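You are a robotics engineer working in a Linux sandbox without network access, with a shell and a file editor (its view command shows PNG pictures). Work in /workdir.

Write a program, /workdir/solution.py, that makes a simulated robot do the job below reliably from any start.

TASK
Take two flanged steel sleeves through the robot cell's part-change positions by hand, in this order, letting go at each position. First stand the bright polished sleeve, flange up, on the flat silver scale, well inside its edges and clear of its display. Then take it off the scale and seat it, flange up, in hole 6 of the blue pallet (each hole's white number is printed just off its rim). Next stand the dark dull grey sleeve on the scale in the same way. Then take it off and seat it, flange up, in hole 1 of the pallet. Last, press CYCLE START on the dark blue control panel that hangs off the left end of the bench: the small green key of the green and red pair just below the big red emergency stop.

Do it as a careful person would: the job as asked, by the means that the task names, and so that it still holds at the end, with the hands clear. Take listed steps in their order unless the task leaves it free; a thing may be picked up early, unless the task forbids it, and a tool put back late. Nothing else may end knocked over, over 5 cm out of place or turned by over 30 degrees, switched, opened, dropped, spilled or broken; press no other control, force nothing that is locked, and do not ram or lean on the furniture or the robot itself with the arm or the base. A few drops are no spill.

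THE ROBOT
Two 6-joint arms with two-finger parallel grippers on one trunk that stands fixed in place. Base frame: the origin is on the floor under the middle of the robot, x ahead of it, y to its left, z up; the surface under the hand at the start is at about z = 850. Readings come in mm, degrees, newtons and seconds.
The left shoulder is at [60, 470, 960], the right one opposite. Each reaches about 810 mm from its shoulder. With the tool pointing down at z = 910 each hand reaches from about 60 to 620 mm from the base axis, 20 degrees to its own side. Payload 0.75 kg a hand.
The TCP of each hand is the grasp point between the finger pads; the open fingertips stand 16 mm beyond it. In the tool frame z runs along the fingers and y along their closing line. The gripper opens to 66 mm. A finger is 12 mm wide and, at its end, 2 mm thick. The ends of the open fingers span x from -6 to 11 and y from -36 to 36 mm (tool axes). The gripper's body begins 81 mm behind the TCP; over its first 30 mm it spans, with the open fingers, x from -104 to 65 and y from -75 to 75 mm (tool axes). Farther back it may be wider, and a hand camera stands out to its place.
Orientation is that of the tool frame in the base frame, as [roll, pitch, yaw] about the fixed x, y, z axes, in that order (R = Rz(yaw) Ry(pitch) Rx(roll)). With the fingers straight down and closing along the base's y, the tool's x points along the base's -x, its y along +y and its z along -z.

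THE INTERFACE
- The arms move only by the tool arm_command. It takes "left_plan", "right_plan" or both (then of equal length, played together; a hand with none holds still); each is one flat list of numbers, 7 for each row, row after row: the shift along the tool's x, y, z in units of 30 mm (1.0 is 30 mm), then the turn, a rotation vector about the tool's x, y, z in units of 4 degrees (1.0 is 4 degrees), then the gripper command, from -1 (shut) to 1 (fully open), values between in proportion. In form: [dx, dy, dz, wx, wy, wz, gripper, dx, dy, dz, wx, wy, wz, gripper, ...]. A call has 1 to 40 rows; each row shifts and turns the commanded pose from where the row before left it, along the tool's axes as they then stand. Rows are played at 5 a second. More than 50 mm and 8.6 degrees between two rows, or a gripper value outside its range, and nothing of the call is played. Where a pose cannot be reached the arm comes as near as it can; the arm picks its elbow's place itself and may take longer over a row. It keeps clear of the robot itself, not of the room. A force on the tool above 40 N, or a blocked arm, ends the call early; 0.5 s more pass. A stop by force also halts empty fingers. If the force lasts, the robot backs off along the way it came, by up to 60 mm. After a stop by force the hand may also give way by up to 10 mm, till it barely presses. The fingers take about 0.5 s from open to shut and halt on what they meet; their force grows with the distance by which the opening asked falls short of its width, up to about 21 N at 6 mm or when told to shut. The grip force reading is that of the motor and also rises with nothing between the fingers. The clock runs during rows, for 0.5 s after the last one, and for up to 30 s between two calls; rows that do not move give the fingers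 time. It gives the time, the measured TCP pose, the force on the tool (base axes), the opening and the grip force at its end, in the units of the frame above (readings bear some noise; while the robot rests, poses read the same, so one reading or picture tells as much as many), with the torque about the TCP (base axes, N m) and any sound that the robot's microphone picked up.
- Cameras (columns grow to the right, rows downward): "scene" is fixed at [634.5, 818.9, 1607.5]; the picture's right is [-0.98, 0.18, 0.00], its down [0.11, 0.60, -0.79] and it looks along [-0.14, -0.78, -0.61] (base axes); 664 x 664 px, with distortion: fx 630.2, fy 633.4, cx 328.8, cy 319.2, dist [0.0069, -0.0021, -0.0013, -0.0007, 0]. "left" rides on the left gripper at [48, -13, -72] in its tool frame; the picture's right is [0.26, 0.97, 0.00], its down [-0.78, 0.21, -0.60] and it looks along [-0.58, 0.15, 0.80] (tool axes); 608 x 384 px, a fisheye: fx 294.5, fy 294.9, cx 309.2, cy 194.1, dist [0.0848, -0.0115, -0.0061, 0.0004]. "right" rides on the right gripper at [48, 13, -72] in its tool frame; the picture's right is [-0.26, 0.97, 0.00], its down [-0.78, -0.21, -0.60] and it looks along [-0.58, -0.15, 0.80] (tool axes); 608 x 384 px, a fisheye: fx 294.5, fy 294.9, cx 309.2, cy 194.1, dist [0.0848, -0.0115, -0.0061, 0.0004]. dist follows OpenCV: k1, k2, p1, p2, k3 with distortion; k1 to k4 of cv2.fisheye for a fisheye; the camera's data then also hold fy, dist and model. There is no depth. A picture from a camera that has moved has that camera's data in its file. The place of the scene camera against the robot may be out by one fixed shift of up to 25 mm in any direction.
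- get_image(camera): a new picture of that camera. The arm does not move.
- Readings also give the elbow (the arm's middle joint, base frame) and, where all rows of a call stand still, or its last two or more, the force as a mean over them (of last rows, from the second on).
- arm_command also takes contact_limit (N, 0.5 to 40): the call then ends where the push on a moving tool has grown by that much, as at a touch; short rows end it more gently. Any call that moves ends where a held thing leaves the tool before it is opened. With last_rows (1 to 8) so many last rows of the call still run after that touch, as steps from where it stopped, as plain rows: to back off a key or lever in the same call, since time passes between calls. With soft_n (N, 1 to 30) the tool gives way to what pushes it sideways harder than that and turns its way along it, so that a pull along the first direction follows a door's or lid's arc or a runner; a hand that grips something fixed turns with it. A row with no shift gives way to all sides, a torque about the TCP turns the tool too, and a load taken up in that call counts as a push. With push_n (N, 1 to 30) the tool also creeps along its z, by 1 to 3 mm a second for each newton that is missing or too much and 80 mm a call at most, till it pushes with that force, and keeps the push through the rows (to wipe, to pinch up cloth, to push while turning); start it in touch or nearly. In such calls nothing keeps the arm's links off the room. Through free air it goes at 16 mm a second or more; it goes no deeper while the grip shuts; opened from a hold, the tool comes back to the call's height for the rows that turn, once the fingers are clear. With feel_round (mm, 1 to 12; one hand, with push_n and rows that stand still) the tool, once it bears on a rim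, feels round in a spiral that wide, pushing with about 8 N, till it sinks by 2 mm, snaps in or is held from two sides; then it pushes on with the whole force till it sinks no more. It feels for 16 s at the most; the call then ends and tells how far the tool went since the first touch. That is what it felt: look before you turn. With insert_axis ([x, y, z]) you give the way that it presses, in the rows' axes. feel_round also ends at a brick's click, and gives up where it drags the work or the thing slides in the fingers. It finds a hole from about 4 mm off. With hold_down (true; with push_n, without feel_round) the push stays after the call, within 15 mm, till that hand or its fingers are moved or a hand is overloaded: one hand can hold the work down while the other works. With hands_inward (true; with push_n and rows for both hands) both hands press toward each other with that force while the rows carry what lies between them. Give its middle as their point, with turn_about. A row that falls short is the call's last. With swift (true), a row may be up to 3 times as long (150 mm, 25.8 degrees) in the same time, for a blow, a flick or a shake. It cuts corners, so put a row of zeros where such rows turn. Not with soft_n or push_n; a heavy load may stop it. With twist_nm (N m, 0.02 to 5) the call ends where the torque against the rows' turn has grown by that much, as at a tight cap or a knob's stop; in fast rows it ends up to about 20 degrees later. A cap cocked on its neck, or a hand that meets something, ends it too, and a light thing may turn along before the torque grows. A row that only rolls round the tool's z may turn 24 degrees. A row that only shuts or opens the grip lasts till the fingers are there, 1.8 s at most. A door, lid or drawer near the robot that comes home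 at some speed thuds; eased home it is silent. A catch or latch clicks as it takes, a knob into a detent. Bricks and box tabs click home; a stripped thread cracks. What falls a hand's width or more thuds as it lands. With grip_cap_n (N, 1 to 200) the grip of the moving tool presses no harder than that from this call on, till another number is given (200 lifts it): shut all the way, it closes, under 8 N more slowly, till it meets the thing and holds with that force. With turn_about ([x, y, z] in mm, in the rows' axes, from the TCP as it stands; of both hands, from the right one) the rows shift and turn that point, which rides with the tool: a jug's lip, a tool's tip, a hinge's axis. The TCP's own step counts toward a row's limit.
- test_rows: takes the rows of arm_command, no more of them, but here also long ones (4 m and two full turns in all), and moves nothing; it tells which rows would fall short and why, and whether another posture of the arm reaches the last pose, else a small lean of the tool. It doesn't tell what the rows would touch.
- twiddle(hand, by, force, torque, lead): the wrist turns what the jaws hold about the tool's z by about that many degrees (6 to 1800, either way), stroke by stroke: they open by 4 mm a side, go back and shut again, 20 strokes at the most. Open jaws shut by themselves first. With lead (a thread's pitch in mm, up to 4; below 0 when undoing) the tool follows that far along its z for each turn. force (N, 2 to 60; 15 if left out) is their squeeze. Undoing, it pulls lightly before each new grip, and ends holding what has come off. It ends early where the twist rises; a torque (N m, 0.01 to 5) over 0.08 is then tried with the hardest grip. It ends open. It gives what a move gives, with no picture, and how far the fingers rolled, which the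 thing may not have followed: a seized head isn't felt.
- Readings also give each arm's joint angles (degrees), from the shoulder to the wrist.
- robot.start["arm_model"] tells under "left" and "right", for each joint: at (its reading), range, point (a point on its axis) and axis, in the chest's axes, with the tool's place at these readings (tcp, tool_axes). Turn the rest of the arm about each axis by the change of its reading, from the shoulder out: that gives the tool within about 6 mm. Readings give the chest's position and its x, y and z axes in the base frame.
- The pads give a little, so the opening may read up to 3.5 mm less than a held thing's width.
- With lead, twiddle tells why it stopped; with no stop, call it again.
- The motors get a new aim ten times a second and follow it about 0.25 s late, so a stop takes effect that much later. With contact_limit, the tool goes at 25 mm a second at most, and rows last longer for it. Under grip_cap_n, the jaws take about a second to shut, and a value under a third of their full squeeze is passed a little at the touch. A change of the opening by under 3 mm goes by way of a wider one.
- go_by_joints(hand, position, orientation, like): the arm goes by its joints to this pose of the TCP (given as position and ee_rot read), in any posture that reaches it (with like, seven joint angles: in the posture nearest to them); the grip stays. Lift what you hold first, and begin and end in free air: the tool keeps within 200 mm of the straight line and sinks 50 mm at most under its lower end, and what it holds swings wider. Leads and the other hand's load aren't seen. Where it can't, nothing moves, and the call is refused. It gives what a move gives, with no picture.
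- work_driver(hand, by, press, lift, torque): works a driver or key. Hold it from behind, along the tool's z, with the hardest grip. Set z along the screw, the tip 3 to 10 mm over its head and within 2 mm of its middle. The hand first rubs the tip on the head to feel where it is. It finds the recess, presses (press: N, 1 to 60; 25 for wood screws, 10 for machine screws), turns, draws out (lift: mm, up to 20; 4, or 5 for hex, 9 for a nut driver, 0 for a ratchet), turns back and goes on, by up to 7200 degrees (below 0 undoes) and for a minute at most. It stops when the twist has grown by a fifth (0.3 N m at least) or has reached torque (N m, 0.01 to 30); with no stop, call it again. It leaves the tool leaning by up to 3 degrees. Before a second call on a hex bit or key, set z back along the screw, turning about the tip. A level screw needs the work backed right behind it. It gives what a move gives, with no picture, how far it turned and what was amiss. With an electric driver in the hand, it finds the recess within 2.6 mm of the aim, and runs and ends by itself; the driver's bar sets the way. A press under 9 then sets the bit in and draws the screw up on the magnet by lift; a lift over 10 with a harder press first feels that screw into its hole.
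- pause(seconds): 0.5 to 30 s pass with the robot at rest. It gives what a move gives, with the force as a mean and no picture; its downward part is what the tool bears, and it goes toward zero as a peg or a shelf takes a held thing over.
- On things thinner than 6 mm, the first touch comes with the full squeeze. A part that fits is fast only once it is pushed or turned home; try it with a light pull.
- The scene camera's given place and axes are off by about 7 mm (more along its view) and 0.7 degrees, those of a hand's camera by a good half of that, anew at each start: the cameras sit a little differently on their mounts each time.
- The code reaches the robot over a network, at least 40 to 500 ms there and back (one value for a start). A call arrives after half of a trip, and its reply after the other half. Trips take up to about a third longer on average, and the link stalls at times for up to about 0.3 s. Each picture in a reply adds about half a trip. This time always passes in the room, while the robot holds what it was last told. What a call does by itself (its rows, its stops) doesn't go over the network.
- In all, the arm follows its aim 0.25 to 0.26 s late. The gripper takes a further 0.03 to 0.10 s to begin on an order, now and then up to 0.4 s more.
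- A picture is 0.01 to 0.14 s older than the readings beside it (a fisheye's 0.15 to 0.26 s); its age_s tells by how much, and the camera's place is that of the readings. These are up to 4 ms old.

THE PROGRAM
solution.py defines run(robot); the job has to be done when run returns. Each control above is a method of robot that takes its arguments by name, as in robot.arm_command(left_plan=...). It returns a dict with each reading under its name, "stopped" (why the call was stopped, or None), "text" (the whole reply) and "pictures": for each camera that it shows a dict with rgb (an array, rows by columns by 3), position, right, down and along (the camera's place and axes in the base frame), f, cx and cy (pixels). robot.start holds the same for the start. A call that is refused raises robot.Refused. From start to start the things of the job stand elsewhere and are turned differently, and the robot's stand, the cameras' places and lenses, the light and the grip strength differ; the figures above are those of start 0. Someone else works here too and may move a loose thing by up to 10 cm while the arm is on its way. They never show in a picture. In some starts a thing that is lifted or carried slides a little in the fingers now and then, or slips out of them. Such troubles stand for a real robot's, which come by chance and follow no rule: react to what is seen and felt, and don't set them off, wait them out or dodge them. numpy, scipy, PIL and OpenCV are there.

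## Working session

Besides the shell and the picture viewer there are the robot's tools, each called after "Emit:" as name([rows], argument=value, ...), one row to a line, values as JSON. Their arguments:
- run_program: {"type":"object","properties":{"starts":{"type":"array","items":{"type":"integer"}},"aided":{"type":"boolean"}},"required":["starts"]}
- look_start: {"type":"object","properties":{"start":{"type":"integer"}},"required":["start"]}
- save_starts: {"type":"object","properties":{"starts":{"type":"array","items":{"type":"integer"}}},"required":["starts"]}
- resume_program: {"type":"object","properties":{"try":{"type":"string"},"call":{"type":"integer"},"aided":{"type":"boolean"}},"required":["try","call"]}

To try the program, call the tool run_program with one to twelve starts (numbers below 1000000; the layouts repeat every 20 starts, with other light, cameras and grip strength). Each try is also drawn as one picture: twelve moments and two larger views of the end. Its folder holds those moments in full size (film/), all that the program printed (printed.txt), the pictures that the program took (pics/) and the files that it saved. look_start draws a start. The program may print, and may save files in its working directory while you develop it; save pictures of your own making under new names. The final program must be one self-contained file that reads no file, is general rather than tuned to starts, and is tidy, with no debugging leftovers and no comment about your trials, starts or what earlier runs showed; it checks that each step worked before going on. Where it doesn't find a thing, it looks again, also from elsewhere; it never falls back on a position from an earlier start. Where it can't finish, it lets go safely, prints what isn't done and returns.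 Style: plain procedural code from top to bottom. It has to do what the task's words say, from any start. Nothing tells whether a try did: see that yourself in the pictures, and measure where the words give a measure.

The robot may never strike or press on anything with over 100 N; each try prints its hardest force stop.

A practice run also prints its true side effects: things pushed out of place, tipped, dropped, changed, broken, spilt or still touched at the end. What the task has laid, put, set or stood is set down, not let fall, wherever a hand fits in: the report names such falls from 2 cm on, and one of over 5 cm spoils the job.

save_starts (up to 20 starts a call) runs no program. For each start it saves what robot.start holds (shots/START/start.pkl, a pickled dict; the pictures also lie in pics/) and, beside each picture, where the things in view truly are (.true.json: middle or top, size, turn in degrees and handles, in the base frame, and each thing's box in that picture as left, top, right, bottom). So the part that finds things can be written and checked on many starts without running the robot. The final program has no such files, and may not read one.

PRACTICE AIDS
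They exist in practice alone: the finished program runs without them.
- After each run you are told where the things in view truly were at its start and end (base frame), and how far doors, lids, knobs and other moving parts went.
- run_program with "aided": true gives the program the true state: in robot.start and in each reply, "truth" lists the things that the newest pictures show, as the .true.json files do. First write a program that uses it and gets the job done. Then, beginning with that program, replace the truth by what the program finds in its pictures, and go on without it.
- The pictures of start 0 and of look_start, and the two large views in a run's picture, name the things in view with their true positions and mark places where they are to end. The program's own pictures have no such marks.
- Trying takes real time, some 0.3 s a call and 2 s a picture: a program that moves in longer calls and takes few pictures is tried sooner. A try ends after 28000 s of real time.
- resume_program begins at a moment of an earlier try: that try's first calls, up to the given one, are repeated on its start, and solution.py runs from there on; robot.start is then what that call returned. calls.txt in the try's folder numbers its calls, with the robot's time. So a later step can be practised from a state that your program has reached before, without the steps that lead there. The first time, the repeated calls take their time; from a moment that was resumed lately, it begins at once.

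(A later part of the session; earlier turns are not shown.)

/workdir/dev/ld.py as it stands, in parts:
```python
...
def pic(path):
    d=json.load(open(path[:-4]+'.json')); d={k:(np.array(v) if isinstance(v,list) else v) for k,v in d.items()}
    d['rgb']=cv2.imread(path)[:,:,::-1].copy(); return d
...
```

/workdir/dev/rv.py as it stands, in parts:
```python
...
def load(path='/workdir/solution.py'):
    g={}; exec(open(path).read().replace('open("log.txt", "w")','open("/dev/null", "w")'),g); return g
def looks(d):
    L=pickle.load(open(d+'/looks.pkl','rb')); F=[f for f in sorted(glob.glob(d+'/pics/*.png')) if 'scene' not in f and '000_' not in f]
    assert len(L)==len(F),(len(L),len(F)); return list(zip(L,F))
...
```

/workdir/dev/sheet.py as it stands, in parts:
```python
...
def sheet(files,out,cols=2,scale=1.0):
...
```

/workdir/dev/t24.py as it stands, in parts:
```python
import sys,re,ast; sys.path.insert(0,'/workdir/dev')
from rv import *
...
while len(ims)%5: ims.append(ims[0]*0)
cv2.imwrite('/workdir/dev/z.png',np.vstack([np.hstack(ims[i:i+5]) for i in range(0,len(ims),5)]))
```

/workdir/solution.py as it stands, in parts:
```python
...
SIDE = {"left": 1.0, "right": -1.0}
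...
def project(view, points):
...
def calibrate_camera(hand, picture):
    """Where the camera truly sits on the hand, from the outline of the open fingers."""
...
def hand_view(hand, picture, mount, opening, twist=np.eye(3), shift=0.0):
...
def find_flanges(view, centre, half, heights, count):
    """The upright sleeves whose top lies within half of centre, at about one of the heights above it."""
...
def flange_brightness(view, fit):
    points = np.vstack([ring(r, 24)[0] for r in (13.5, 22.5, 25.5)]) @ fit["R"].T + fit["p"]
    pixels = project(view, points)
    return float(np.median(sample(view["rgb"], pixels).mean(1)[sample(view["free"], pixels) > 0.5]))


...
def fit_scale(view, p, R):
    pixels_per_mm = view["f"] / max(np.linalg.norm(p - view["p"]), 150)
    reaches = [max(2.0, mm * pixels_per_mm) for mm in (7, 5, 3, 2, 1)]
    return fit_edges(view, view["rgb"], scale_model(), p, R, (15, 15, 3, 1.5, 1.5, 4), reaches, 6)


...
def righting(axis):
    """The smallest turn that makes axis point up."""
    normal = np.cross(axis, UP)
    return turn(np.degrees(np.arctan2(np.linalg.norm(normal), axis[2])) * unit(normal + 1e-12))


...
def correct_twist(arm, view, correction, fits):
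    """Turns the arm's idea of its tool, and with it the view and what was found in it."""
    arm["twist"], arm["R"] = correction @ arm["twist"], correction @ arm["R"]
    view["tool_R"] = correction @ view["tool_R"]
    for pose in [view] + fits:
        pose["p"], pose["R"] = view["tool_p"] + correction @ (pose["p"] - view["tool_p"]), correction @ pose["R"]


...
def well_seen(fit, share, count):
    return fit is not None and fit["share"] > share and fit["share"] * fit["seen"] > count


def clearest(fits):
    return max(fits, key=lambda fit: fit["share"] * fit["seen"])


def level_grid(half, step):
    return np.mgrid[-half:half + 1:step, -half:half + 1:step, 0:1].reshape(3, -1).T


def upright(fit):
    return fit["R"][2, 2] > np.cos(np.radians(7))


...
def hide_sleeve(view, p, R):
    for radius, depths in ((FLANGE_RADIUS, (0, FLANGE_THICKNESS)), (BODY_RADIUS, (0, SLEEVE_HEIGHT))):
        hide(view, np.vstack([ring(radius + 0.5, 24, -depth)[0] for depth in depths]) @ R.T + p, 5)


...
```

Emit:
run_program(starts=[5000,5001,5002,5003,5004,5005,5013,5015,5016,5017])

```text
start 5000: the program ran to its end; ended at 995 s after 590 calls; force stops 0; side effects: none; picture: runs/027_start5000/film.png
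truly, at the start (base frame, mm): polished sleeve middle [483.0, 124.0, 881.0], turned -126.0 degrees; bench scale pan top [379.0, -190.0, 868.0], turned -90.0 degrees; pallet nest 6 top [311.0, -38.0, 858.0], turned -90.0 degrees; dull sleeve middle [627.0, 99.0, 881.0], turned -159.0 degrees; pallet nest 1 top [391.0, 118.0, 858.0], turned -90.0 degrees; cycle start key middle [830.0, 374.0, 1118.0], slid to -0.0 (shut 0.0, open 2.0); bench scale tare button middle [275.0, -245.0, 869.0], slid to -0.0 (shut 0.0, open 2.0); path clear button middle [590.0, -488.0, 916.0], slid to -0.0 (shut 0.0, open 4.0); path selector middle [605.0, -435.0, 919.0], turned to 40.0 degrees (shut 0.0, open 120.0); fixture key middle [537.0, -240.0, 941.0], turned -90.0 degrees; fixture key ring middle [521.0, -240.0, 930.0], turned to 0.0 degrees (shut 0.0, open 360.0); touch pad five middle [585.0, -340.0, 911.0], slid to -0.0 (shut 0.0, open 5.0); plain spare fixture key middle [521.0, -240.0, 909.0], turned to 0.0 degrees (shut 0.0, open 80.0); bench scale middle [361.0, -190.0, 859.0], turned -90.0 degrees; parts pallet middle [351.0, 40.0, 865.0], turned -90.0 degrees
truly, at the end (base frame, mm): polished sleeve middle [312.0, -39.0, 889.0], turned -148.0 degrees; bench scale pan top [379.0, -190.0, 868.0], turned -90.0 degrees; pallet nest 6 top [311.0, -38.0, 858.0], turned -90.0 degrees; dull sleeve middle [391.0, 117.0, 889.0], turned 178.0 degrees; pallet nest 1 top [391.0, 118.0, 858.0], turned -90.0 degrees; cycle start key middle [830.0, 374.0, 1118.0], slid to -0.0 (shut 0.0, open 2.0); bench scale tare button middle [275.0, -245.0, 869.0], slid to -0.0 (shut 0.0, open 2.0); path clear button middle [590.0, -488.0, 916.0], slid to -0.0 (shut 0.0, open 4.0); path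 selector middle [605.0, -435.0, 919.0], turned to 40.0 degrees (shut 0.0, open 120.0); fixture key middle [537.0, -240.0, 941.0], turned -90.0 degrees; touch pad five middle [585.0, -340.0, 911.0], slid to -0.0 (shut 0.0, open 5.0); plain spare fixture key middle [521.0, -240.0, 909.0], turned to 0.0 degrees (shut 0.0, open 80.0); bench scale middle [361.0, -190.0, 859.0], turned -90.0 degrees
truly, parts that move: cycle start key slides from 0 (shut) to 2 (open) mm: -0 at the start, -0 to 1.6 on the way, -0 at the end; bench scale tare button slides from 0 (shut) to 2 (open) mm: -0 at the start, -0 to -0 on the way, -0 at the end; path clear button slides from 0 (shut) to 4 (open) mm: -0 at the start, -0 to -0 on the way, -0 at the end; path selector turns from 0 (shut) to 120 (open) degrees: 40 at the start, 40 to 40 on the way, 40 at the end; fixture key ring turns from 0 (shut) to 360 (open) degrees: 0 at the start, 0 to 0 on the way, 0 at the end; touch pad five slides from 0 (shut) to 5 (open) mm: -0 at the start, -0 to -0 on the way, -0 at the end; plain spare fixture key turns from 0 (shut) to 80 (open) degrees: 0 at the start, 0 to 0 on the way, 0 at the end; touch pad one slides from 0 (shut) to 5 (open) mm: -0 at the start, -0 to -0 on the way, -0 at the end

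start 5001: the program ran to its end; ended at 557 s after 365 calls; force stops 0; side effects: none; picture: runs/027_start5001/film.png
truly, at the start (base frame, mm): polished sleeve middle [450.0, 53.0, 881.0], turned 16.0 degrees; bench scale pan top [368.0, -176.0, 868.0], turned -90.0 degrees; pallet nest 6 top [300.0, -24.0, 858.0], turned -90.0 degrees; dull sleeve middle [626.0, 37.0, 881.0], turned -142.0 degrees; pallet nest 1 top [380.0, 132.0, 858.0], turned -90.0 degrees; cycle start key middle [780.0, 424.0, 1118.0], slid to -0.0 (shut 0.0, open 2.0); path clear button middle [540.0, -438.0, 916.0], slid to -0.0 (shut 0.0, open 4.0); path selector middle [555.0, -385.0, 919.0], turned to 40.0 degrees (shut 0.0, open 120.0); bench scale tare button middle [264.0, -231.0, 869.0], slid to -0.0 (shut 0.0, open 2.0); touch pad five middle [535.0, -290.0, 911.0], slid to -0.0 (shut 0.0, open 5.0); fixture key middle [487.0, -190.0, 941.0], turned -90.0 degrees; parts pallet middle [340.0, 54.0, 865.0], turned -90.0 degrees; fixture key switch middle [501.0, -190.0, 941.0], turned to -0.0 degrees (shut 0.0, open 90.0); plain spare fixture key middle [471.0, -190.0, 909.0], turned to 0.0 degrees (shut 0.0, open 80.0); bench scale middle [350.0, -176.0, 859.0], turned -90.0 degrees; touch pad six middle [655.0, -310.0, 991.0], slid to -0.0 (shut 0.0, open 5.0)
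truly, at the end (base frame, mm): polished sleeve middle [300.0, -23.0, 889.0], turned 9.0 degrees; bench scale pan top [368.0, -176.0, 868.0], turned -90.0 degrees; pallet nest 6 top [300.0, -24.0, 858.0], turned -90.0 degrees; dull sleeve middle [381.0, 131.0, 889.0], turned -160.0 degrees; pallet nest 1 top [380.0, 132.0, 858.0], turned -90.0 degrees; cycle start key middle [780.0, 424.0, 1118.0], slid to -0.0 (shut 0.0, open 2.0); path clear button middle [540.0, -438.0, 916.0], slid to -0.0 (shut 0.0, open 4.0); path selector middle [555.0, -385.0, 919.0], turned to 40.0 degrees (shut 0.0, open 120.0); bench scale tare button middle [264.0, -231.0, 869.0], slid to -0.0 (shut 0.0, open 2.0); touch pad five middle [535.0, -290.0, 911.0], slid to -0.0 (shut 0.0, open 5.0); fixture key middle [487.0, -190.0, 941.0], turned -90.0 degrees; fixture key switch middle [501.0, -190.0, 941.0], turned to -0.0 degrees (shut 0.0, open 90.0); plain spare fixture key middle [471.0, -190.0, 909.0], turned to 0.0 degrees (shut 0.0, open 80.0); bench scale middle [350.0, -176.0, 859.0], turned -90.0 degrees; touch pad six middle [655.0, -310.0, 991.0], slid to -0.0 (shut 0.0, open 5.0); control emergency stop middle [745.0, 421.0, 1192.0], slid to 0.0 (shut 0.0, open 6.0)
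truly, parts that move: cycle start key slides from 0 (shut) to 2 (open) mm: -0 at the start, -0 to 1.6 on the way, -0 at the end; path clear button slides from 0 (shut) to 4 (open) mm: -0 at the start, -0 to -0 on the way, -0 at the end; path selector turns from 0 (shut) to 120 (open) degrees: 40 at the start, 40 to 40 on the way, 40 at the end; bench scale tare button slides from 0 (shut) to 2 (open) mm: -0 at the start, -0 to -0 on the way, -0 at the end; touch pad five slides from 0 (shut) to 5 (open) mm: -0 at the start, -0 to -0 on the way, -0 at the end; fixture key switch turns from 0 (shut) to 90 (open) degrees: -0 at the start, -0 to -0 on the way, -0 at the end; plain spare fixture key turns from 0 (shut) to 80 (open) degrees: 0 at the start, 0 to 0 on the way, 0 at the end; touch pad six slides from 0 (shut) to 5 (open) mm: -0 at the start, -0 to -0 on the way, -0 at the end

start 5002: the program ran to its end; ended at 718 s after 449 calls; force stops 2, the hardest at 40 N; side effects: none; picture: runs/027_start5002/film.png
truly, at the start (base frame, mm): polished sleeve middle [491.0, 56.0, 881.0], turned -9.0 degrees; bench scale pan top [370.0, -240.0, 868.0], turned -90.0 degrees; pallet nest 6 top [302.0, -88.0, 858.0], turned -90.0 degrees; dull sleeve middle [615.0, -20.0, 881.0], turned -117.0 degrees; pallet nest 1 top [382.0, 68.0, 858.0], turned -90.0 degrees; cycle start key middle [830.0, 324.0, 1118.0], slid to -0.0 (shut 0.0, open 2.0); bench scale tare button middle [266.0, -295.0, 869.0], slid to -0.0 (shut 0.0, open 2.0); fixture key middle [537.0, -290.0, 941.0], turned -90.0 degrees; fixture key switch middle [551.0, -290.0, 941.0], turned to -0.0 degrees (shut 0.0, open 90.0); plain spare fixture key middle [521.0, -290.0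, 909.0], turned to 0.0 degrees (shut 0.0, open 80.0); bench scale middle [352.0, -240.0, 859.0], turned -90.0 degrees; path clear button middle [590.0, -538.0, 916.0], slid to -0.0 (shut 0.0, open 4.0); touch pad five middle [585.0, -390.0, 911.0], slid to -0.0 (shut 0.0, open 5.0); path selector middle [605.0, -485.0, 919.0], turned to 40.0 degrees (shut 0.0, open 120.0); touch pad three middle [635.0, -290.0, 961.0], slid to -0.0 (shut 0.0, open 5.0); touch pad six middle [705.0, -410.0, 991.0], slid to -0.0 (shut 0.0, open 5.0)
truly, at the end (base frame, mm): polished sleeve middle [301.0, -87.0, 889.0], turned -24.0 degrees; bench scale pan top [370.0, -240.0, 868.0], turned -90.0 degrees; pallet nest 6 top [302.0, -88.0, 858.0], turned -90.0 degrees; dull sleeve middle [382.0, 68.0, 889.0], turned -131.0 degrees; pallet nest 1 top [382.0, 68.0, 858.0], turned -90.0 degrees; cycle start key middle [830.0, 324.0, 1118.0], slid to -0.0 (shut 0.0, open 2.0); bench scale tare button middle [266.0, -295.0, 869.0], slid to -0.0 (shut 0.0, open 2.0); fixture key middle [537.0, -290.0, 941.0], turned -90.0 degrees; fixture key switch middle [551.0, -290.0, 941.0], turned to -0.0 degrees (shut 0.0, open 90.0); bench scale middle [352.0, -240.0, 859.0], turned -90.0 degrees; plain spare fixture key middle [521.0, -290.0, 909.0], turned to 0.0 degrees (shut 0.0, open 80.0); path clear button middle [590.0, -538.0, 916.0], slid to -0.0 (shut 0.0, open 4.0); touch pad five middle [585.0, -390.0, 911.0], slid to -0.0 (shut 0.0, open 5.0); path selector middle [605.0, -485.0, 919.0], turned to 40.0 degrees (shut 0.0, open 120.0); touch pad three middle [635.0, -290.0, 961.0], slid to -0.0 (shut 0.0, open 5.0); touch pad six middle [705.0, -410.0, 991.0], slid to -0.0 (shut 0.0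, open 5.0)
truly, parts that move: cycle start key slides from 0 (shut) to 2 (open) mm: -0 at the start, -0 to 1.6 on the way, -0 at the end; bench scale tare button slides from 0 (shut) to 2 (open) mm: -0 at the start, -0 to -0 on the way, -0 at the end; fixture key switch turns from 0 (shut) to 90 (open) degrees: -0 at the start, -0 to -0 on the way, -0 at the end; plain spare fixture key turns from 0 (shut) to 80 (open) degrees: 0 at the start, 0 to 0 on the way, 0 at the end; path clear button slides from 0 (shut) to 4 (open) mm: -0 at the start, -0 to -0 on the way, -0 at the end; touch pad five slides from 0 (shut) to 5 (open) mm: -0 at the start, -0 to -0 on the way, -0 at the end; path selector turns from 0 (shut) to 120 (open) degrees: 40 at the start, 40 to 40 on the way, 40 at the end; touch pad three slides from 0 (shut) to 5 (open) mm: -0 at the start, -0 to -0 on the way, -0 at the end

start 5003: the program ran to its end; ended at 594 s after 367 calls; force stops 0; side effects: none; picture: runs/027_start5003/film.png
truly, at the start (base frame, mm): polished sleeve middle [454.0, 151.0, 881.0], turned -50.0 degrees; bench scale pan top [362.0, -190.0, 868.0], turned -90.0 degrees; pallet nest 6 top [294.0, -38.0, 858.0], turned -90.0 degrees; dull sleeve middle [596.0, 80.0, 881.0], turned -9.0 degrees; pallet nest 1 top [374.0, 118.0, 858.0], turned -90.0 degrees; cycle start key middle [830.0, 374.0, 1118.0], slid to -0.0 (shut 0.0, open 2.0); bench scale tare button middle [258.0, -245.0, 869.0], slid to -0.0 (shut 0.0, open 2.0); path clear button middle [590.0, -488.0, 916.0], slid to -0.0 (shut 0.0, open 4.0); path selector middle [605.0, -435.0, 919.0], turned to 40.0 degrees (shut 0.0, open 120.0); fixture key middle [537.0, -240.0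, 941.0], turned -90.0 degrees; fixture key ring middle [521.0, -240.0, 930.0], turned to 0.0 degrees (shut 0.0, open 360.0); touch pad five middle [585.0, -340.0, 911.0], slid to -0.0 (shut 0.0, open 5.0); plain spare fixture key middle [521.0, -240.0, 909.0], turned to 0.0 degrees (shut 0.0, open 80.0); bench scale middle [344.0, -190.0, 859.0], turned -90.0 degrees
truly, at the end (base frame, mm): polished sleeve middle [294.0, -37.0, 889.0], turned -67.0 degrees; bench scale pan top [362.0, -190.0, 868.0], turned -90.0 degrees; pallet nest 6 top [294.0, -38.0, 858.0], turned -90.0 degrees; dull sleeve middle [374.0, 118.0, 889.0], turned -23.0 degrees; pallet nest 1 top [374.0, 118.0, 858.0], turned -90.0 degrees; cycle start key middle [830.0, 374.0, 1118.0], slid to -0.0 (shut 0.0, open 2.0); bench scale tare button middle [258.0, -245.0, 869.0], slid to -0.0 (shut 0.0, open 2.0); path clear button middle [590.0, -488.0, 916.0], slid to -0.0 (shut 0.0, open 4.0); path selector middle [605.0, -435.0, 919.0], turned to 40.0 degrees (shut 0.0, open 120.0); fixture key middle [537.0, -240.0, 941.0], turned -90.0 degrees; fixture key ring middle [521.0, -240.0, 930.0], turned to 0.0 degrees (shut 0.0, open 360.0); touch pad five middle [585.0, -340.0, 911.0], slid to -0.0 (shut 0.0, open 5.0); plain spare fixture key middle [521.0, -240.0, 909.0], turned to 0.0 degrees (shut 0.0, open 80.0); bench scale middle [344.0, -190.0, 859.0], turned -90.0 degrees
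truly, parts that move: cycle start key slides from 0 (shut) to 2 (open) mm: -0 at the start, -0 to 1.6 on the way, -0 at the end; bench scale tare button slides from 0 (shut) to 2 (open) mm: -0 at the start, -0 to -0 on the way, -0 at the end; path clear button slides from 0 (shut) to 4 (open) mm: -0 at the start, -0 to -0 on the way, -0 at the end; path selector turns from 0 (shut) to 120 (open) degrees: 40 at the start, 40 to 40 on the way, 40 at the end; fixture key ring turns from 0 (shut) to 360 (open) degrees: 0 at the start, 0 to 0 on the way, 0 at the end; touch pad five slides from 0 (shut) to 5 (open) mm: -0 at the start, -0 to -0 on the way, -0 at the end; plain spare fixture key turns from 0 (shut) to 80 (open) degrees: 0 at the start, 0 to 0 on the way, 0 at the end; touch pad one slides from 0 (shut) to 5 (open) mm: -0 at the start, -0 to -0 on the way, -0 at the end

start 5004: the program ran to its end; ended at 613 s after 389 calls; force stops 0; side effects: none; picture: runs/027_start5004/film.png
truly, at the start (base frame, mm): polished sleeve middle [412.0, 131.0, 881.0], turned -147.0 degrees; bench scale pan top [368.0, -262.0, 868.0], turned -90.0 degrees; pallet nest 6 top [300.0, -110.0, 858.0], turned -90.0 degrees; dull sleeve middle [491.0, 14.0, 881.0], turned -54.0 degrees; pallet nest 1 top [380.0, 46.0, 858.0], turned -90.0 degrees; cycle start key middle [780.0, 374.0, 1118.0], slid to -0.0 (shut 0.0, open 2.0); bench scale tare button middle [264.0, -317.0, 869.0], slid to -0.0 (shut 0.0, open 2.0); path clear button middle [540.0, -488.0, 916.0], slid to -0.0 (shut 0.0, open 4.0); path selector middle [555.0, -435.0, 919.0], turned to 40.0 degrees (shut 0.0, open 120.0); fixture key middle [487.0, -240.0, 941.0], turned -90.0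 degrees; touch pad five middle [535.0, -340.0, 911.0], slid to -0.0 (shut 0.0, open 5.0); bench scale middle [350.0, -262.0, 859.0], turned -90.0 degrees; fixture key ring middle [471.0, -240.0, 930.0], turned to 0.0 degrees (shut 0.0, open 360.0); plain spare fixture key middle [471.0, -240.0, 909.0], turned to 0.0 degrees (shut 0.0, open 80.0); touch pad six middle [655.0, -360.0, 991.0], slid to -0.0 (shut 0.0, open 5.0); touch pad three middle [585.0, -240.0, 961.0], slid to -0.0 (shut 0.0, open 5.0)
truly, at the end (base frame, mm): polished sleeve middle [301.0, -109.0, 889.0], turned -168.0 degrees; bench scale pan top [368.0, -262.0, 868.0], turned -90.0 degrees; pallet nest 6 top [300.0, -110.0, 858.0], turned -90.0 degrees; dull sleeve middle [382.0, 48.0, 889.0], turned -74.0 degrees; pallet nest 1 top [380.0, 46.0, 858.0], turned -90.0 degrees; cycle start key middle [780.0, 374.0, 1118.0], slid to -0.0 (shut 0.0, open 2.0); bench scale tare button middle [264.0, -317.0, 869.0], slid to -0.0 (shut 0.0, open 2.0); path clear button middle [540.0, -488.0, 916.0], slid to -0.0 (shut 0.0, open 4.0); path selector middle [555.0, -435.0, 919.0], turned to 40.0 degrees (shut 0.0, open 120.0); fixture key middle [487.0, -240.0, 941.0], turned -90.0 degrees; bench scale middle [350.0, -262.0, 859.0], turned -90.0 degrees; touch pad five middle [535.0, -340.0, 911.0], slid to -0.0 (shut 0.0, open 5.0); plain spare fixture key middle [471.0, -240.0, 909.0], turned to 0.0 degrees (shut 0.0, open 80.0); touch pad six middle [655.0, -360.0, 991.0], slid to -0.0 (shut 0.0, open 5.0); touch pad three middle [585.0, -240.0, 961.0], slid to -0.0 (shut 0.0, open 5.0)
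truly, parts that move: cycle start key slides from 0 (shut) to 2 (open) mm: -0 at the start, -0 to 1.6 on the way, -0 at the end; bench scale tare button slides from 0 (shut) to 2 (open) mm: -0 at the start, -0 to -0 on the way, -0 at the end; path clear button slides from 0 (shut) to 4 (open) mm: -0 at the start, -0 to -0 on the way, -0 at the end; path selector turns from 0 (shut) to 120 (open) degrees: 40 at the start, 40 to 40 on the way, 40 at the end; touch pad five slides from 0 (shut) to 5 (open) mm: -0 at the start, -0 to -0 on the way, -0 at the end; fixture key ring turns from 0 (shut) to 360 (open) degrees: 0 at the start, 0 to 0 on the way, 0 at the end; plain spare fixture key turns from 0 (shut) to 80 (open) degrees: 0 at the start, 0 to 0 on the way, 0 at the end; touch pad six slides from 0 (shut) to 5 (open) mm: -0 at the start, -0 to -0 on the way, -0 at the end

start 5005: the program ran to its end; ended at 654 s after 376 calls; force stops 1, the hardest at 40 N; side effects: none; picture: runs/027_start5005/film.png
truly, at the start (base frame, mm): polished sleeve middle [534.0, 178.0, 881.0], turned -166.0 degrees; bench scale pan top [418.0, -195.0, 868.0], turned -90.0 degrees; pallet nest 6 top [350.0, -43.0, 858.0], turned -90.0 degrees; dull sleeve middle [616.0, 57.0, 881.0], turned 88.0 degrees; pallet nest 1 top [430.0, 113.0, 858.0], turned -90.0 degrees; cycle start key middle [830.0, 424.0, 1118.0], slid to -0.0 (shut 0.0, open 2.0); bench scale tare button middle [314.0, -250.0, 869.0], slid to -0.0 (shut 0.0, open 2.0); path clear button middle [590.0, -438.0, 916.0], slid to -0.0 (shut 0.0, open 4.0); path selector middle [605.0, -385.0, 919.0], turned to 40.0 degrees (shut 0.0, open 120.0); bench scale middle [400.0, -195.0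, 859.0], turned -90.0 degrees; touch pad five middle [585.0, -290.0, 911.0], slid to -0.0 (shut 0.0, open 5.0); fixture key middle [537.0, -190.0, 941.0], turned -90.0 degrees; fixture key ring middle [521.0, -190.0, 930.0], turned to 0.0 degrees (shut 0.0, open 360.0); fixture key switch middle [551.0, -190.0, 941.0], turned to -0.0 degrees (shut 0.0, open 90.0); plain spare fixture key middle [521.0, -190.0, 909.0], turned to 0.0 degrees (shut 0.0, open 80.0); parts pallet middle [390.0, 35.0, 865.0], turned -90.0 degrees
truly, at the end (base frame, mm): polished sleeve middle [351.0, -42.0, 889.0], turned 171.0 degrees; bench scale pan top [418.0, -195.0, 868.0], turned -90.0 degrees; pallet nest 6 top [350.0, -43.0, 858.0], turned -90.0 degrees; dull sleeve middle [428.0, 111.0, 889.0], turned 78.0 degrees; pallet nest 1 top [430.0, 113.0, 858.0], turned -90.0 degrees; cycle start key middle [830.0, 424.0, 1118.0], slid to -0.0 (shut 0.0, open 2.0); bench scale tare button middle [314.0, -250.0, 869.0], slid to -0.0 (shut 0.0, open 2.0); path clear button middle [590.0, -438.0, 916.0], slid to -0.0 (shut 0.0, open 4.0); path selector middle [605.0, -385.0, 919.0], turned to 40.0 degrees (shut 0.0, open 120.0); bench scale middle [400.0, -195.0, 859.0], turned -90.0 degrees; fixture key middle [537.0, -190.0, 941.0], turned -90.0 degrees; fixture key switch middle [551.0, -190.0, 941.0], turned to -0.0 degrees (shut 0.0, open 90.0); plain spare fixture key middle [521.0, -190.0, 909.0], turned to 0.0 degrees (shut 0.0, open 80.0)
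truly, parts that move: cycle start key slides from 0 (shut) to 2 (open) mm: -0 at the start, -0 to 1.6 on the way, -0 at the end; bench scale tare button slides from 0 (shut) to 2 (open) mm: -0 at the start, -0 to -0 on the way, -0 at the end; path clear button slides from 0 (shut) to 4 (open) mm: -0 at the start, -0 to -0 on the way, -0 at the end; path selector turns from 0 (shut) to 120 (open) degrees: 40 at the start, 40 to 40 on the way, 40 at the end; touch pad five slides from 0 (shut) to 5 (open) mm: -0 at the start, -0 to -0 on the way, -0 at the end; fixture key ring turns from 0 (shut) to 360 (open) degrees: 0 at the start, 0 to 0 on the way, 0 at the end; fixture key switch turns from 0 (shut) to 90 (open) degrees: -0 at the start, -0 to -0 on the way, -0 at the end; plain spare fixture key turns from 0 (shut) to 80 (open) degrees: 0 at the start, 0 to 0 on the way, 0 at the end

start 5013: the program ran to its end; ended at 652 s after 404 calls; force stops 0; side effects: none; picture: runs/027_start5013/film.png
truly, at the start (base frame, mm): polished sleeve middle [451.0, 168.0, 881.0], turned -34.0 degrees; bench scale pan top [368.0, -149.0, 868.0], turned -90.0 degrees; pallet nest 6 top [300.0, 3.0, 858.0], turned -90.0 degrees; dull sleeve middle [504.0, 81.0, 881.0], turned -107.0 degrees; pallet nest 1 top [380.0, 159.0, 858.0], turned -90.0 degrees; cycle start key middle [780.0, 374.0, 1118.0], slid to -0.0 (shut 0.0, open 2.0); path clear button middle [540.0, -488.0, 916.0], slid to -0.0 (shut 0.0, open 4.0); path selector middle [555.0, -435.0, 919.0], turned to 40.0 degrees (shut 0.0, open 120.0); fixture key middle [487.0, -240.0, 941.0], turned -90.0 degrees; touch pad five middle [535.0, -340.0, 911.0], slid to -0.0 (shut 0.0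, open 5.0); fixture key ring middle [471.0, -240.0, 930.0], turned to 0.0 degrees (shut 0.0, open 360.0); fixture key switch middle [501.0, -240.0, 941.0], turned to -0.0 degrees (shut 0.0, open 90.0); plain spare fixture key middle [471.0, -240.0, 909.0], turned to 0.0 degrees (shut 0.0, open 80.0); bench scale tare button middle [264.0, -204.0, 869.0], slid to -0.0 (shut 0.0, open 2.0); parts pallet middle [340.0, 81.0, 865.0], turned -90.0 degrees; touch pad six middle [655.0, -360.0, 991.0], slid to -0.0 (shut 0.0, open 5.0)
truly, at the end (base frame, mm): polished sleeve middle [298.0, 3.0, 889.0], turned -43.0 degrees; bench scale pan top [368.0, -149.0, 868.0], turned -90.0 degrees; pallet nest 6 top [300.0, 3.0, 858.0], turned -90.0 degrees; dull sleeve middle [381.0, 158.0, 889.0], turned -119.0 degrees; pallet nest 1 top [380.0, 159.0, 858.0], turned -90.0 degrees; cycle start key middle [780.0, 374.0, 1118.0], slid to -0.0 (shut 0.0, open 2.0); path clear button middle [540.0, -488.0, 916.0], slid to -0.0 (shut 0.0, open 4.0); path selector middle [555.0, -435.0, 919.0], turned to 40.0 degrees (shut 0.0, open 120.0); fixture key middle [487.0, -240.0, 941.0], turned -90.0 degrees; touch pad five middle [535.0, -340.0, 911.0], slid to -0.0 (shut 0.0, open 5.0); plain spare fixture key middle [471.0, -240.0, 909.0], turned to 0.0 degrees (shut 0.0, open 80.0); bench scale tare button middle [264.0, -204.0, 869.0], slid to -0.0 (shut 0.0, open 2.0); touch pad six middle [655.0, -360.0, 991.0], slid to -0.0 (shut 0.0, open 5.0); touch pad three middle [585.0, -240.0, 961.0], slid to -0.0 (shut 0.0, open 5.0); bench scale middle [350.0, -149.0, 859.0], turned -90.0 degrees
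truly, parts that move: cycle start key slides from 0 (shut) to 2 (open) mm: -0 at the start, -0 to 1.6 on the way, -0 at the end; path clear button slides from 0 (shut) to 4 (open) mm: -0 at the start, -0 to -0 on the way, -0 at the end; path selector turns from 0 (shut) to 120 (open) degrees: 40 at the start, 40 to 40 on the way, 40 at the end; touch pad five slides from 0 (shut) to 5 (open) mm: -0 at the start, -0 to -0 on the way, -0 at the end; fixture key ring turns from 0 (shut) to 360 (open) degrees: 0 at the start, 0 to 0 on the way, 0 at the end; fixture key switch turns from 0 (shut) to 90 (open) degrees: -0 at the start, -0 to -0 on the way, -0 at the end; plain spare fixture key turns from 0 (shut) to 80 (open) degrees: 0 at the start, 0 to 0 on the way, 0 at the end; bench scale tare button slides from 0 (shut) to 2 (open) mm: -0 at the start, -0 to -0 on the way, -0 at the end

start 5015: the program ran to its end; ended at 691 s after 376 calls; force stops 0; side effects: none; picture: runs/027_start5015/film.png
truly, at the start (base frame, mm): polished sleeve middle [526.0, 193.0, 881.0], turned 176.0 degrees; bench scale pan top [418.0, -216.0, 868.0], turned -90.0 degrees; pallet nest 6 top [350.0, -64.0, 858.0], turned -90.0 degrees; dull sleeve middle [579.0, -4.0, 881.0], turned -80.0 degrees; pallet nest 1 top [430.0, 92.0, 858.0], turned -90.0 degrees; cycle start key middle [830.0, 424.0, 1118.0], slid to -0.0 (shut 0.0, open 2.0); bench scale tare button middle [314.0, -271.0, 869.0], slid to -0.0 (shut 0.0, open 2.0); path clear button middle [590.0, -438.0, 916.0], slid to -0.0 (shut 0.0, open 4.0); path selector middle [605.0, -385.0, 919.0], turned to 40.0 degrees (shut 0.0, open 120.0); bench scale middle [400.0, -216.0, 859.0],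 turned -90.0 degrees; touch pad five middle [585.0, -290.0, 911.0], slid to -0.0 (shut 0.0, open 5.0); fixture key middle [537.0, -190.0, 941.0], turned -90.0 degrees; fixture key ring middle [521.0, -190.0, 930.0], turned to 0.0 degrees (shut 0.0, open 360.0); fixture key switch middle [551.0, -190.0, 941.0], turned to -0.0 degrees (shut 0.0, open 90.0); plain spare fixture key middle [521.0, -190.0, 909.0], turned to 0.0 degrees (shut 0.0, open 80.0); parts pallet middle [390.0, 14.0, 865.0], turned -90.0 degrees
truly, at the end (base frame, mm): polished sleeve middle [349.0, -63.0, 889.0], turned 150.0 degrees; bench scale pan top [418.0, -216.0, 868.0], turned -90.0 degrees; pallet nest 6 top [350.0, -64.0, 858.0], turned -90.0 degrees; dull sleeve middle [431.0, 92.0, 889.0], turned -87.0 degrees; pallet nest 1 top [430.0, 92.0, 858.0], turned -90.0 degrees; cycle start key middle [830.0, 424.0, 1118.0], slid to -0.0 (shut 0.0, open 2.0); bench scale tare button middle [314.0, -271.0, 869.0], slid to -0.0 (shut 0.0, open 2.0); path clear button middle [590.0, -438.0, 916.0], slid to -0.0 (shut 0.0, open 4.0); path selector middle [605.0, -385.0, 919.0], turned to 40.0 degrees (shut 0.0, open 120.0); bench scale middle [400.0, -216.0, 859.0], turned -90.0 degrees; touch pad five middle [585.0, -290.0, 911.0], slid to -0.0 (shut 0.0, open 5.0); fixture key middle [537.0, -190.0, 941.0], turned -90.0 degrees; fixture key switch middle [551.0, -190.0, 941.0], turned to -0.0 degrees (shut 0.0, open 90.0); plain spare fixture key middle [521.0, -190.0, 909.0], turned to 0.0 degrees (shut 0.0, open 80.0)
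truly, parts that move: cycle start key slides from 0 (shut) to 2 (open) mm: -0 at the start, -0 to 1.6 on the way, -0 at the end; bench scale tare button slides from 0 (shut) to 2 (open) mm: -0 at the start, -0 to -0 on the way, -0 at the end; path clear button slides from 0 (shut) to 4 (open) mm: -0 at the start, -0 to -0 on the way, -0 at the end; path selector turns from 0 (shut) to 120 (open) degrees: 40 at the start, 40 to 40 on the way, 40 at the end; touch pad five slides from 0 (shut) to 5 (open) mm: -0 at the start, -0 to -0 on the way, -0 at the end; fixture key ring turns from 0 (shut) to 360 (open) degrees: 0 at the start, 0 to 0 on the way, 0 at the end; fixture key switch turns from 0 (shut) to 90 (open) degrees: -0 at the start, -0 to -0 on the way, -0 at the end; plain spare fixture key turns from 0 (shut) to 80 (open) degrees: 0 at the start, 0 to 0 on the way, 0 at the end

start 5016: the program ran to its end; ended at 585 s after 310 calls; force stops 0; side effects: none; picture: runs/027_start5016/film.png
truly, at the start (base frame, mm): polished sleeve middle [380.0, 170.0, 889.0], turned -90.0 degrees; bench scale pan top [368.0, -138.0, 868.0], turned -90.0 degrees; pallet nest 6 top [300.0, 14.0, 858.0], turned -90.0 degrees; dull sleeve middle [495.0, 40.0, 881.0], turned -155.0 degrees; pallet nest 1 top [380.0, 170.0, 858.0], turned -90.0 degrees; cycle start key middle [780.0, 374.0, 1118.0], slid to -0.0 (shut 0.0, open 2.0); path clear button middle [540.0, -488.0, 916.0], slid to -0.0 (shut 0.0, open 4.0); path selector middle [555.0, -435.0, 919.0], turned to 40.0 degrees (shut 0.0, open 120.0); fixture key middle [487.0, -240.0, 941.0], turned -90.0 degrees; touch pad five middle [535.0, -340.0, 911.0], slid to -0.0 (shut 0.0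, open 5.0); fixture key ring middle [471.0, -240.0, 930.0], turned to 0.0 degrees (shut 0.0, open 360.0); fixture key switch middle [501.0, -240.0, 941.0], turned to -0.0 degrees (shut 0.0, open 90.0); plain spare fixture key middle [471.0, -240.0, 909.0], turned to 0.0 degrees (shut 0.0, open 80.0); parts pallet middle [340.0, 92.0, 865.0], turned -90.0 degrees; bench scale tare button middle [264.0, -193.0, 869.0], slid to -0.0 (shut 0.0, open 2.0); touch pad six middle [655.0, -360.0, 991.0], slid to -0.0 (shut 0.0, open 5.0)
truly, at the end (base frame, mm): polished sleeve middle [300.0, 17.0, 889.0], turned -98.0 degrees; bench scale pan top [368.0, -138.0, 868.0], turned -90.0 degrees; pallet nest 6 top [300.0, 14.0, 858.0], turned -90.0 degrees; dull sleeve middle [380.0, 168.0, 889.0], turned -161.0 degrees; pallet nest 1 top [380.0, 170.0, 858.0], turned -90.0 degrees; cycle start key middle [780.0, 374.0, 1118.0], slid to -0.0 (shut 0.0, open 2.0); path clear button middle [540.0, -488.0, 916.0], slid to -0.0 (shut 0.0, open 4.0); path selector middle [555.0, -435.0, 919.0], turned to 40.0 degrees (shut 0.0, open 120.0); fixture key middle [487.0, -240.0, 941.0], turned -90.0 degrees; fixture key ring middle [471.0, -240.0, 930.0], turned to 0.0 degrees (shut 0.0, open 360.0); fixture key switch middle [501.0, -240.0, 941.0], turned to -0.0 degrees (shut 0.0, open 90.0); plain spare fixture key middle [471.0, -240.0, 909.0], turned to 0.0 degrees (shut 0.0, open 80.0); bench scale tare button middle [264.0, -193.0, 869.0], slid to -0.0 (shut 0.0, open 2.0); touch pad six middle [655.0, -360.0, 991.0], slid to -0.0 (shut 0.0, open 5.0); touch pad three middle [585.0, -240.0, 961.0], slid to -0.0 (shut 0.0, open 5.0); bench scale middle [350.0, -138.0, 859.0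], turned -90.0 degrees
truly, parts that move: cycle start key slides from 0 (shut) to 2 (open) mm: -0 at the start, -0 to 1.6 on the way, -0 at the end; path clear button slides from 0 (shut) to 4 (open) mm: -0 at the start, -0 to -0 on the way, -0 at the end; path selector turns from 0 (shut) to 120 (open) degrees: 40 at the start, 40 to 40 on the way, 40 at the end; touch pad five slides from 0 (shut) to 5 (open) mm: -0 at the start, -0 to -0 on the way, -0 at the end; fixture key ring turns from 0 (shut) to 360 (open) degrees: 0 at the start, 0 to 0 on the way, 0 at the end; fixture key switch turns from 0 (shut) to 90 (open) degrees: -0 at the start, -0 to -0 on the way, -0 at the end; plain spare fixture key turns from 0 (shut) to 80 (open) degrees: 0 at the start, 0 to 0 on the way, 0 at the end; bench scale tare button slides from 0 (shut) to 2 (open) mm: -0 at the start, -0 to -0 on the way, -0 at the end

start 5017: the program ran to its end; ended at 865 s after 447 calls; force stops 0; side effects: none; picture: runs/027_start5017/film.png
truly, at the start (base frame, mm): polished sleeve middle [477.0, 134.0, 881.0], turned 175.0 degrees; bench scale pan top [377.0, -190.0, 868.0], turned -90.0 degrees; pallet nest 6 top [309.0, -38.0, 858.0], turned -90.0 degrees; dull sleeve middle [590.0, -3.0, 881.0], turned 179.0 degrees; pallet nest 1 top [389.0, 118.0, 858.0], turned -90.0 degrees; cycle start key middle [830.0, 374.0, 1118.0], slid to -0.0 (shut 0.0, open 2.0); bench scale tare button middle [273.0, -245.0, 869.0], slid to -0.0 (shut 0.0, open 2.0); path clear button middle [590.0, -488.0, 916.0], slid to -0.0 (shut 0.0, open 4.0); path selector middle [605.0, -435.0, 919.0], turned to 40.0 degrees (shut 0.0, open 120.0); fixture key middle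 [537.0, -240.0, 941.0], turned -90.0 degrees; touch pad five middle [585.0, -340.0, 911.0], slid to -0.0 (shut 0.0, open 5.0); plain spare fixture key middle [521.0, -240.0, 909.0], turned to 0.0 degrees (shut 0.0, open 80.0); bench scale middle [359.0, -190.0, 859.0], turned -90.0 degrees
truly, at the end (base frame, mm): polished sleeve middle [308.0, -37.0, 889.0], turned 158.0 degrees; bench scale pan top [377.0, -190.0, 868.0], turned -90.0 degrees; pallet nest 6 top [309.0, -38.0, 858.0], turned -90.0 degrees; dull sleeve middle [391.0, 116.0, 889.0], turned 174.0 degrees; pallet nest 1 top [389.0, 118.0, 858.0], turned -90.0 degrees; cycle start key middle [830.0, 374.0, 1118.0], slid to -0.0 (shut 0.0, open 2.0); bench scale tare button middle [273.0, -245.0, 869.0], slid to -0.0 (shut 0.0, open 2.0); path clear button middle [590.0, -488.0, 916.0], slid to -0.0 (shut 0.0, open 4.0); path selector middle [605.0, -435.0, 919.0], turned to 40.0 degrees (shut 0.0, open 120.0); fixture key middle [537.0, -240.0, 941.0], turned -90.0 degrees; touch pad five middle [585.0, -340.0, 911.0], slid to -0.0 (shut 0.0, open 5.0); plain spare fixture key middle [521.0, -240.0, 909.0], turned to 0.0 degrees (shut 0.0, open 80.0); bench scale middle [359.0, -190.0, 859.0], turned -90.0 degrees
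truly, parts that move: cycle start key slides from 0 (shut) to 2 (open) mm: -0 at the start, -0 to 1.6 on the way, -0 at the end; bench scale tare button slides from 0 (shut) to 2 (open) mm: -0 at the start, -0 to -0 on the way, -0 at the end; path clear button slides from 0 (shut) to 4 (open) mm: -0 at the start, -0 to -0 on the way, -0 at the end; path selector turns from 0 (shut) to 120 (open) degrees: 40 at the start, 40 to 40 on the way, 40 at the end; touch pad five slides from 0 (shut) to 5 (open) mm: -0 at the start, -0 to -0 on the way, -0 at the end; plain spare fixture key turns from 0 (shut) to 80 (open) degrees: 0 at the start, 0 to 0 on the way, 0 at the end; touch pad one slides from 0 (shut) to 5 (open) mm: -0 at the start, -0 to -0 on the way, -0 at the end; touch pad three slides from 0 (shut) to 5 (open) mm: -0 at the start, -0 to -0 on the way, -0 at the end
```

```bash
cd /workdir; cat dev/ld.py dev/sheet.py; wc -c runs/027_*/printed.txt | head -11; ls runs/027_start5000 runs/027_start5000/pics | head -24 | tr '\n' ' '; python3 -c "
import json,glob
f=sorted(glob.glob('/workdir/runs/027_start5000/pics/*left.json'))[1]; print(f,json.load(open(f)))"; grep -v "s arm_command$\|s get_image$" runs/027_start500[025]/calls.txt | head -30 | cut -c1-200
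```

```text
import json,cv2,numpy as np,glob,pickle
def pic(path):
    d=json.load(open(path[:-4]+'.json')); d={k:(np.array(v) if isinstance(v,list) else v) for k,v in d.items()}
    d['rgb']=cv2.imread(path)[:,:,::-1].copy(); return d
def draw(im,uv,col,s=1,closed=True):
    cv2.polylines(im,[np.round(((uv+0.5)*s-0.5)*16).astype(np.int32)],closed,col,1,cv2.LINE_AA,4)
def dots(im,uv,col,s=1):
    for u in uv: cv2.circle(im,tuple(np.round(((u+0.5)*s-0.5)*16).astype(int).tolist()),16,col,-1,cv2.LINE_AA,4)
def big(p,s,gamma=0.7):
    return cv2.resize((255*(p['rgb'][:,:,::-1]/255.)**gamma).astype(np.uint8),None,fx=s,fy=s,interpolation=cv2.INTER_CUBIC)
np.set_printoptions(suppress=True,linewidth=200,precision=1)
import sys,cv2,numpy as np,glob
def sheet(files,out,cols=2,scale=1.0):
    ims=[]
    for f in files:
        im=cv2.imread(f) if isinstance(f,str) else f
        if isinstance(f,str): cv2.putText(im,f.split('/')[-1][:-4],(3,14),0,0.5,(0,255,255),1)
        ims.append(im)
    h=max(i.shape[0] for i in ims); w=max(i.shape[1] for i in ims)
    ims=[cv2.copyMakeBorder(i,0,h-i.shape[0]+2,0,w-i.shape[1]+2,cv2.BORDER_CONSTANT) for i in ims]
    while len(ims)%cols: ims.append(np.zeros_like(ims[0]))
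    im=np.vstack([np.hstack(ims[i:i+cols]) for i in range(0,len(ims),cols)])
    if scale!=1: im=cv2.resize(im,None,fx=scale,fy=scale,interpolation=cv2.INTER_AREA if scale<1 else cv2.INTER_CUBIC)
    cv2.imwrite(out,im)
if __name__=='__main__':
    sheet(sys.argv[4:],sys.argv[1],int(sys.argv[2]),float(sys.argv[3]))
0 runs/027_start5000/printed.txt
0 runs/027_start5001/printed.txt
0 runs/027_start5002/printed.txt
0 runs/027_start5003/printed.txt
0 runs/027_start5004/printed.txt
0 runs/027_start5005/printed.txt
0 runs/027_start5013/printed.txt
0 runs/027_start5015/printed.txt
0 runs/027_start5016/printed.txt
0 runs/027_start5017/printed.txt
0 total
runs/027_start5000: calls.txt film film.png pics printed.txt solution.py  runs/027_start5000/pics: 000_left.json 000_left.png 000_right.json 000_right.png 000_scene.json 000_scene.png 001_scene.json 001_scene.png 005_right.json 005_right.png 010_right.json 010_right.png 018_left.json 018_left.png 022_left.json /workdir/runs/027_start5000/pics/018_left.json {'position': [272.4, 133.2, 1136.2], 'right': [0.6557, 0.7537, -0.0453], 'down': [0.5427, -0.4287, 0.7223], 'along': [0.5249, -0.4981, -0.6901], 'f': 294.5, 'cx': 309.2, 'cy': 194.1, 'fy': 294.9, 'dist': [0.0848, -0.0115, -0.0061, 0.0004], 'model': 'fisheye', 'age_s': 0.248}
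runs/027_start5000/calls.txt:561 953.0 s go_by_joints
runs/027_start5000/calls.txt:590 994.7 s go_by_joints
runs/027_start5002/calls.txt:419 680.2 s go_by_joints
runs/027_start5002/calls.txt:449 718.4 s go_by_joints
runs/027_start5005/calls.txt:346 610.3 s go_by_joints
runs/027_start5005/calls.txt:376 653.6 s go_by_joints
```

```bash
cd /workdir; cat > dev/chk.py <<'E'
import sys,glob,json,os; sys.path[:0]=['/workdir/dev','/workdir']
from ld import *; from sheet import sheet
from solution import *
from multiprocessing import Pool
def truth_scale(n):
    for f in glob.glob(f'/workdir/shots/{n%20}/pics/*.true.json'):
        T=json.load(open(f)); T=T if isinstance(T,list) else list(T.values())[0]
        for t in T:
            if t['name']=='bench scale pan': return np.array(t.get('top',t.get('centre')))-[18,0,0]
def one(d):
    S=truth_scale(int(d.split('start')[1])); out=[]
    mounts={h:calibrate_camera(h,pic(f'{d}/pics/000_{h}.png')) for h in SIDE}
    for f in sorted(glob.glob(d+'/pics/*.png')):
        h=f[:-4].split('_')[-1]
        if h=='scene' or '/000_' in f: continue
        v=hand_view(h,pic(f),mounts[h],66)
        ahead=v['tool_p']+v['tool_R'][:,2]*70
        if np.abs(ahead-S-[18,0,0])[:2].max()>75 or not 95<v['tool_p'][2]-S[2]<175: continue
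        fl=[x for x in find_flanges(v,S+[18,0,62],70,(-8,0,8),2) if upright(x)]
        if not fl or np.linalg.norm(fl[0]['p']-v['tool_p'])<55: continue
        x=fl[0]; bright=flange_brightness(v,x); correct=dict(twist=np.eye(3),R=np.eye(3)); correct_twist(correct,v,righting(x['R'][:,2]),[x]); hide_sleeve(v,x['p'],x['R'])
        s=clearest([fit_scale(v,np.array([S[0],S[1],x['p'][2]-62])+g,np.eye(3)) for g in level_grid(24,8)])
        if not well_seen(s,0.6,17): continue
        o=(x['p']-s['p'])@s['R']-[18,0,0]
        out.append((int(os.path.basename(f)[:3]),h,o,bright,f,project(v,x['p'])))
    return out
if __name__=='__main__':
    ims=[]
    for d,out in zip(sys.argv[1:],Pool(8).map(one,sys.argv[1:])):
        groups=[]
        for r in out:
            if not groups or r[0]-groups[-1][-1][0]>45: groups.append([])
            groups[-1].append(r)
        print(d[-4:],' | '.join('call %d %s off %+.0f %+.0f h %.0f grey %.0f'%(g[0][0],g[0][1][0],*g[0][2],g[0][3]) for g in groups))
        for g in groups:
            im=cv2.resize(cv2.imread(g[0][4]),None,fx=0.5,fy=0.5,interpolation=cv2.INTER_AREA); cv2.putText(im,f'{d[-4:]} {g[0][0]}',(3,14),0,0.5,(0,255,255),1); ims.append(im)
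    sheet(ims,'/workdir/dev/z.png',4)
E
OMP_NUM_THREADS=1 timeout 550 python3 dev/chk.py runs/027_*; for d in runs/027_*; do echo "$(basename $d) scene pics: $(ls $d/pics/*scene.png | sed 's/.*\///; s/_.*//' | tr '\n' ' ')"; done
```

```text
027_start5000 scene pics: 000 001 259 409 
027_start5001 scene pics: 000 001 
027_start5002 scene pics: 000 001 040 
027_start5003 scene pics: 000 001 
027_start5004 scene pics: 000 001 167 
027_start5005 scene pics: 000 001 
027_start5013 scene pics: 000 001 226 
027_start5015 scene pics: 000 001 
027_start5016 scene pics: 000 001 
027_start5017 scene pics: 000 001 256 345 multiprocessing.pool.RemoteTraceback: 
"""
Traceback (most recent call last):
  File "/workdir/dev/chk.py", line 11, in one
    S=truth_scale(int(d.split('start')[1])); out=[]
  File "/workdir/dev/chk.py", line 8, in truth_scale
    for t in T:
             ^
TypeError: 'float' object is not iterable
"""

The above exception was the direct cause of the following exception:

Traceback (most recent call last):
  File "/workdir/dev/chk.py", line 29, in <module>
    for d,out in zip(sys.argv[1:],Pool(8).map(one,sys.argv[1:])):
                                  ~~~~~~~~~~~^^^^^^^^^^^^^^^^^^
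TypeError: 'float' object is not iterable
```

View /workdir/dev/z.png

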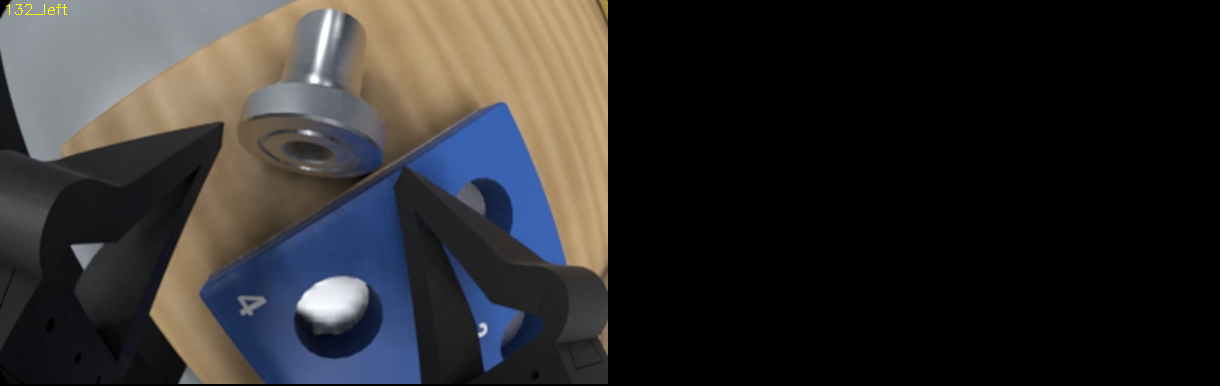

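```bash
cd /workdir; python3 - <<'E'
import json
T=json.load(open('/workdir/shots/0/pics/000_scene.true.json')); print({k:(type(v).__name__) for k,v in T.items()})
for v in T.values():
    if isinstance(v,list): print([t for t in v if isinstance(t,dict) and 'scale pan' in t['name']])
s=open('/workdir/dev/chk.py').read().replace("list(T.values())[0]","[t for v in T.values() if isinstance(v,list) for t in v if isinstance(t,dict)]")
open('/workdir/dev/chk.py','w').write(s)
E
OMP_NUM_THREADS=1 timeout 550 python3 dev/chk.py runs/027_* 2>&1 | tail -14
```

```text
{'time_s': 'float', 'things': 'list'}
[{'name': 'bench scale pan', 'top': [379.0, -190.0, 868.0], 'size': [146.0, 140.0], 'yaw': -90.0}]
5000 call 119 r off -0 -0 h 61 grey 124 | call 512 r off +1 -1 h 60 grey 90
5001 call 117 r off +1 +2 h 61 grey 103 | call 283 r off -16 +1 h 60 grey 76
5002 call 181 r off +5 +2 h 61 grey 115 | call 367 r off +2 +2 h 61 grey 76
5003 call 112 r off +0 +0 h 61 grey 109 | call 280 r off +2 +0 h 60 grey 84
5004 call 104 r off +3 -2 h 61 grey 128 | call 303 r off +3 -2 h 61 grey 86
5005 call 120 r off +0 -2 h 60 grey 127 | call 276 r off -17 -0 h 60 grey 76
5013 call 115 r off +1 +3 h 61 grey 124 | call 327 r off -17 +2 h 60 grey 75
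5015 call 118 r off +1 +2 h 62 grey 95 | call 292 r off -13 +2 h 60 grey 63
5016 call 115 r off +0 +2 h 61 grey 111 | call 212 l off -26 +29 h 60 grey 91
5017 call 116 r off +2 -0 h 61 grey 107 | call 315 r off +2 -1 h 60 grey 75 | call 368 r off -2 +12 h 60 grey 75
```

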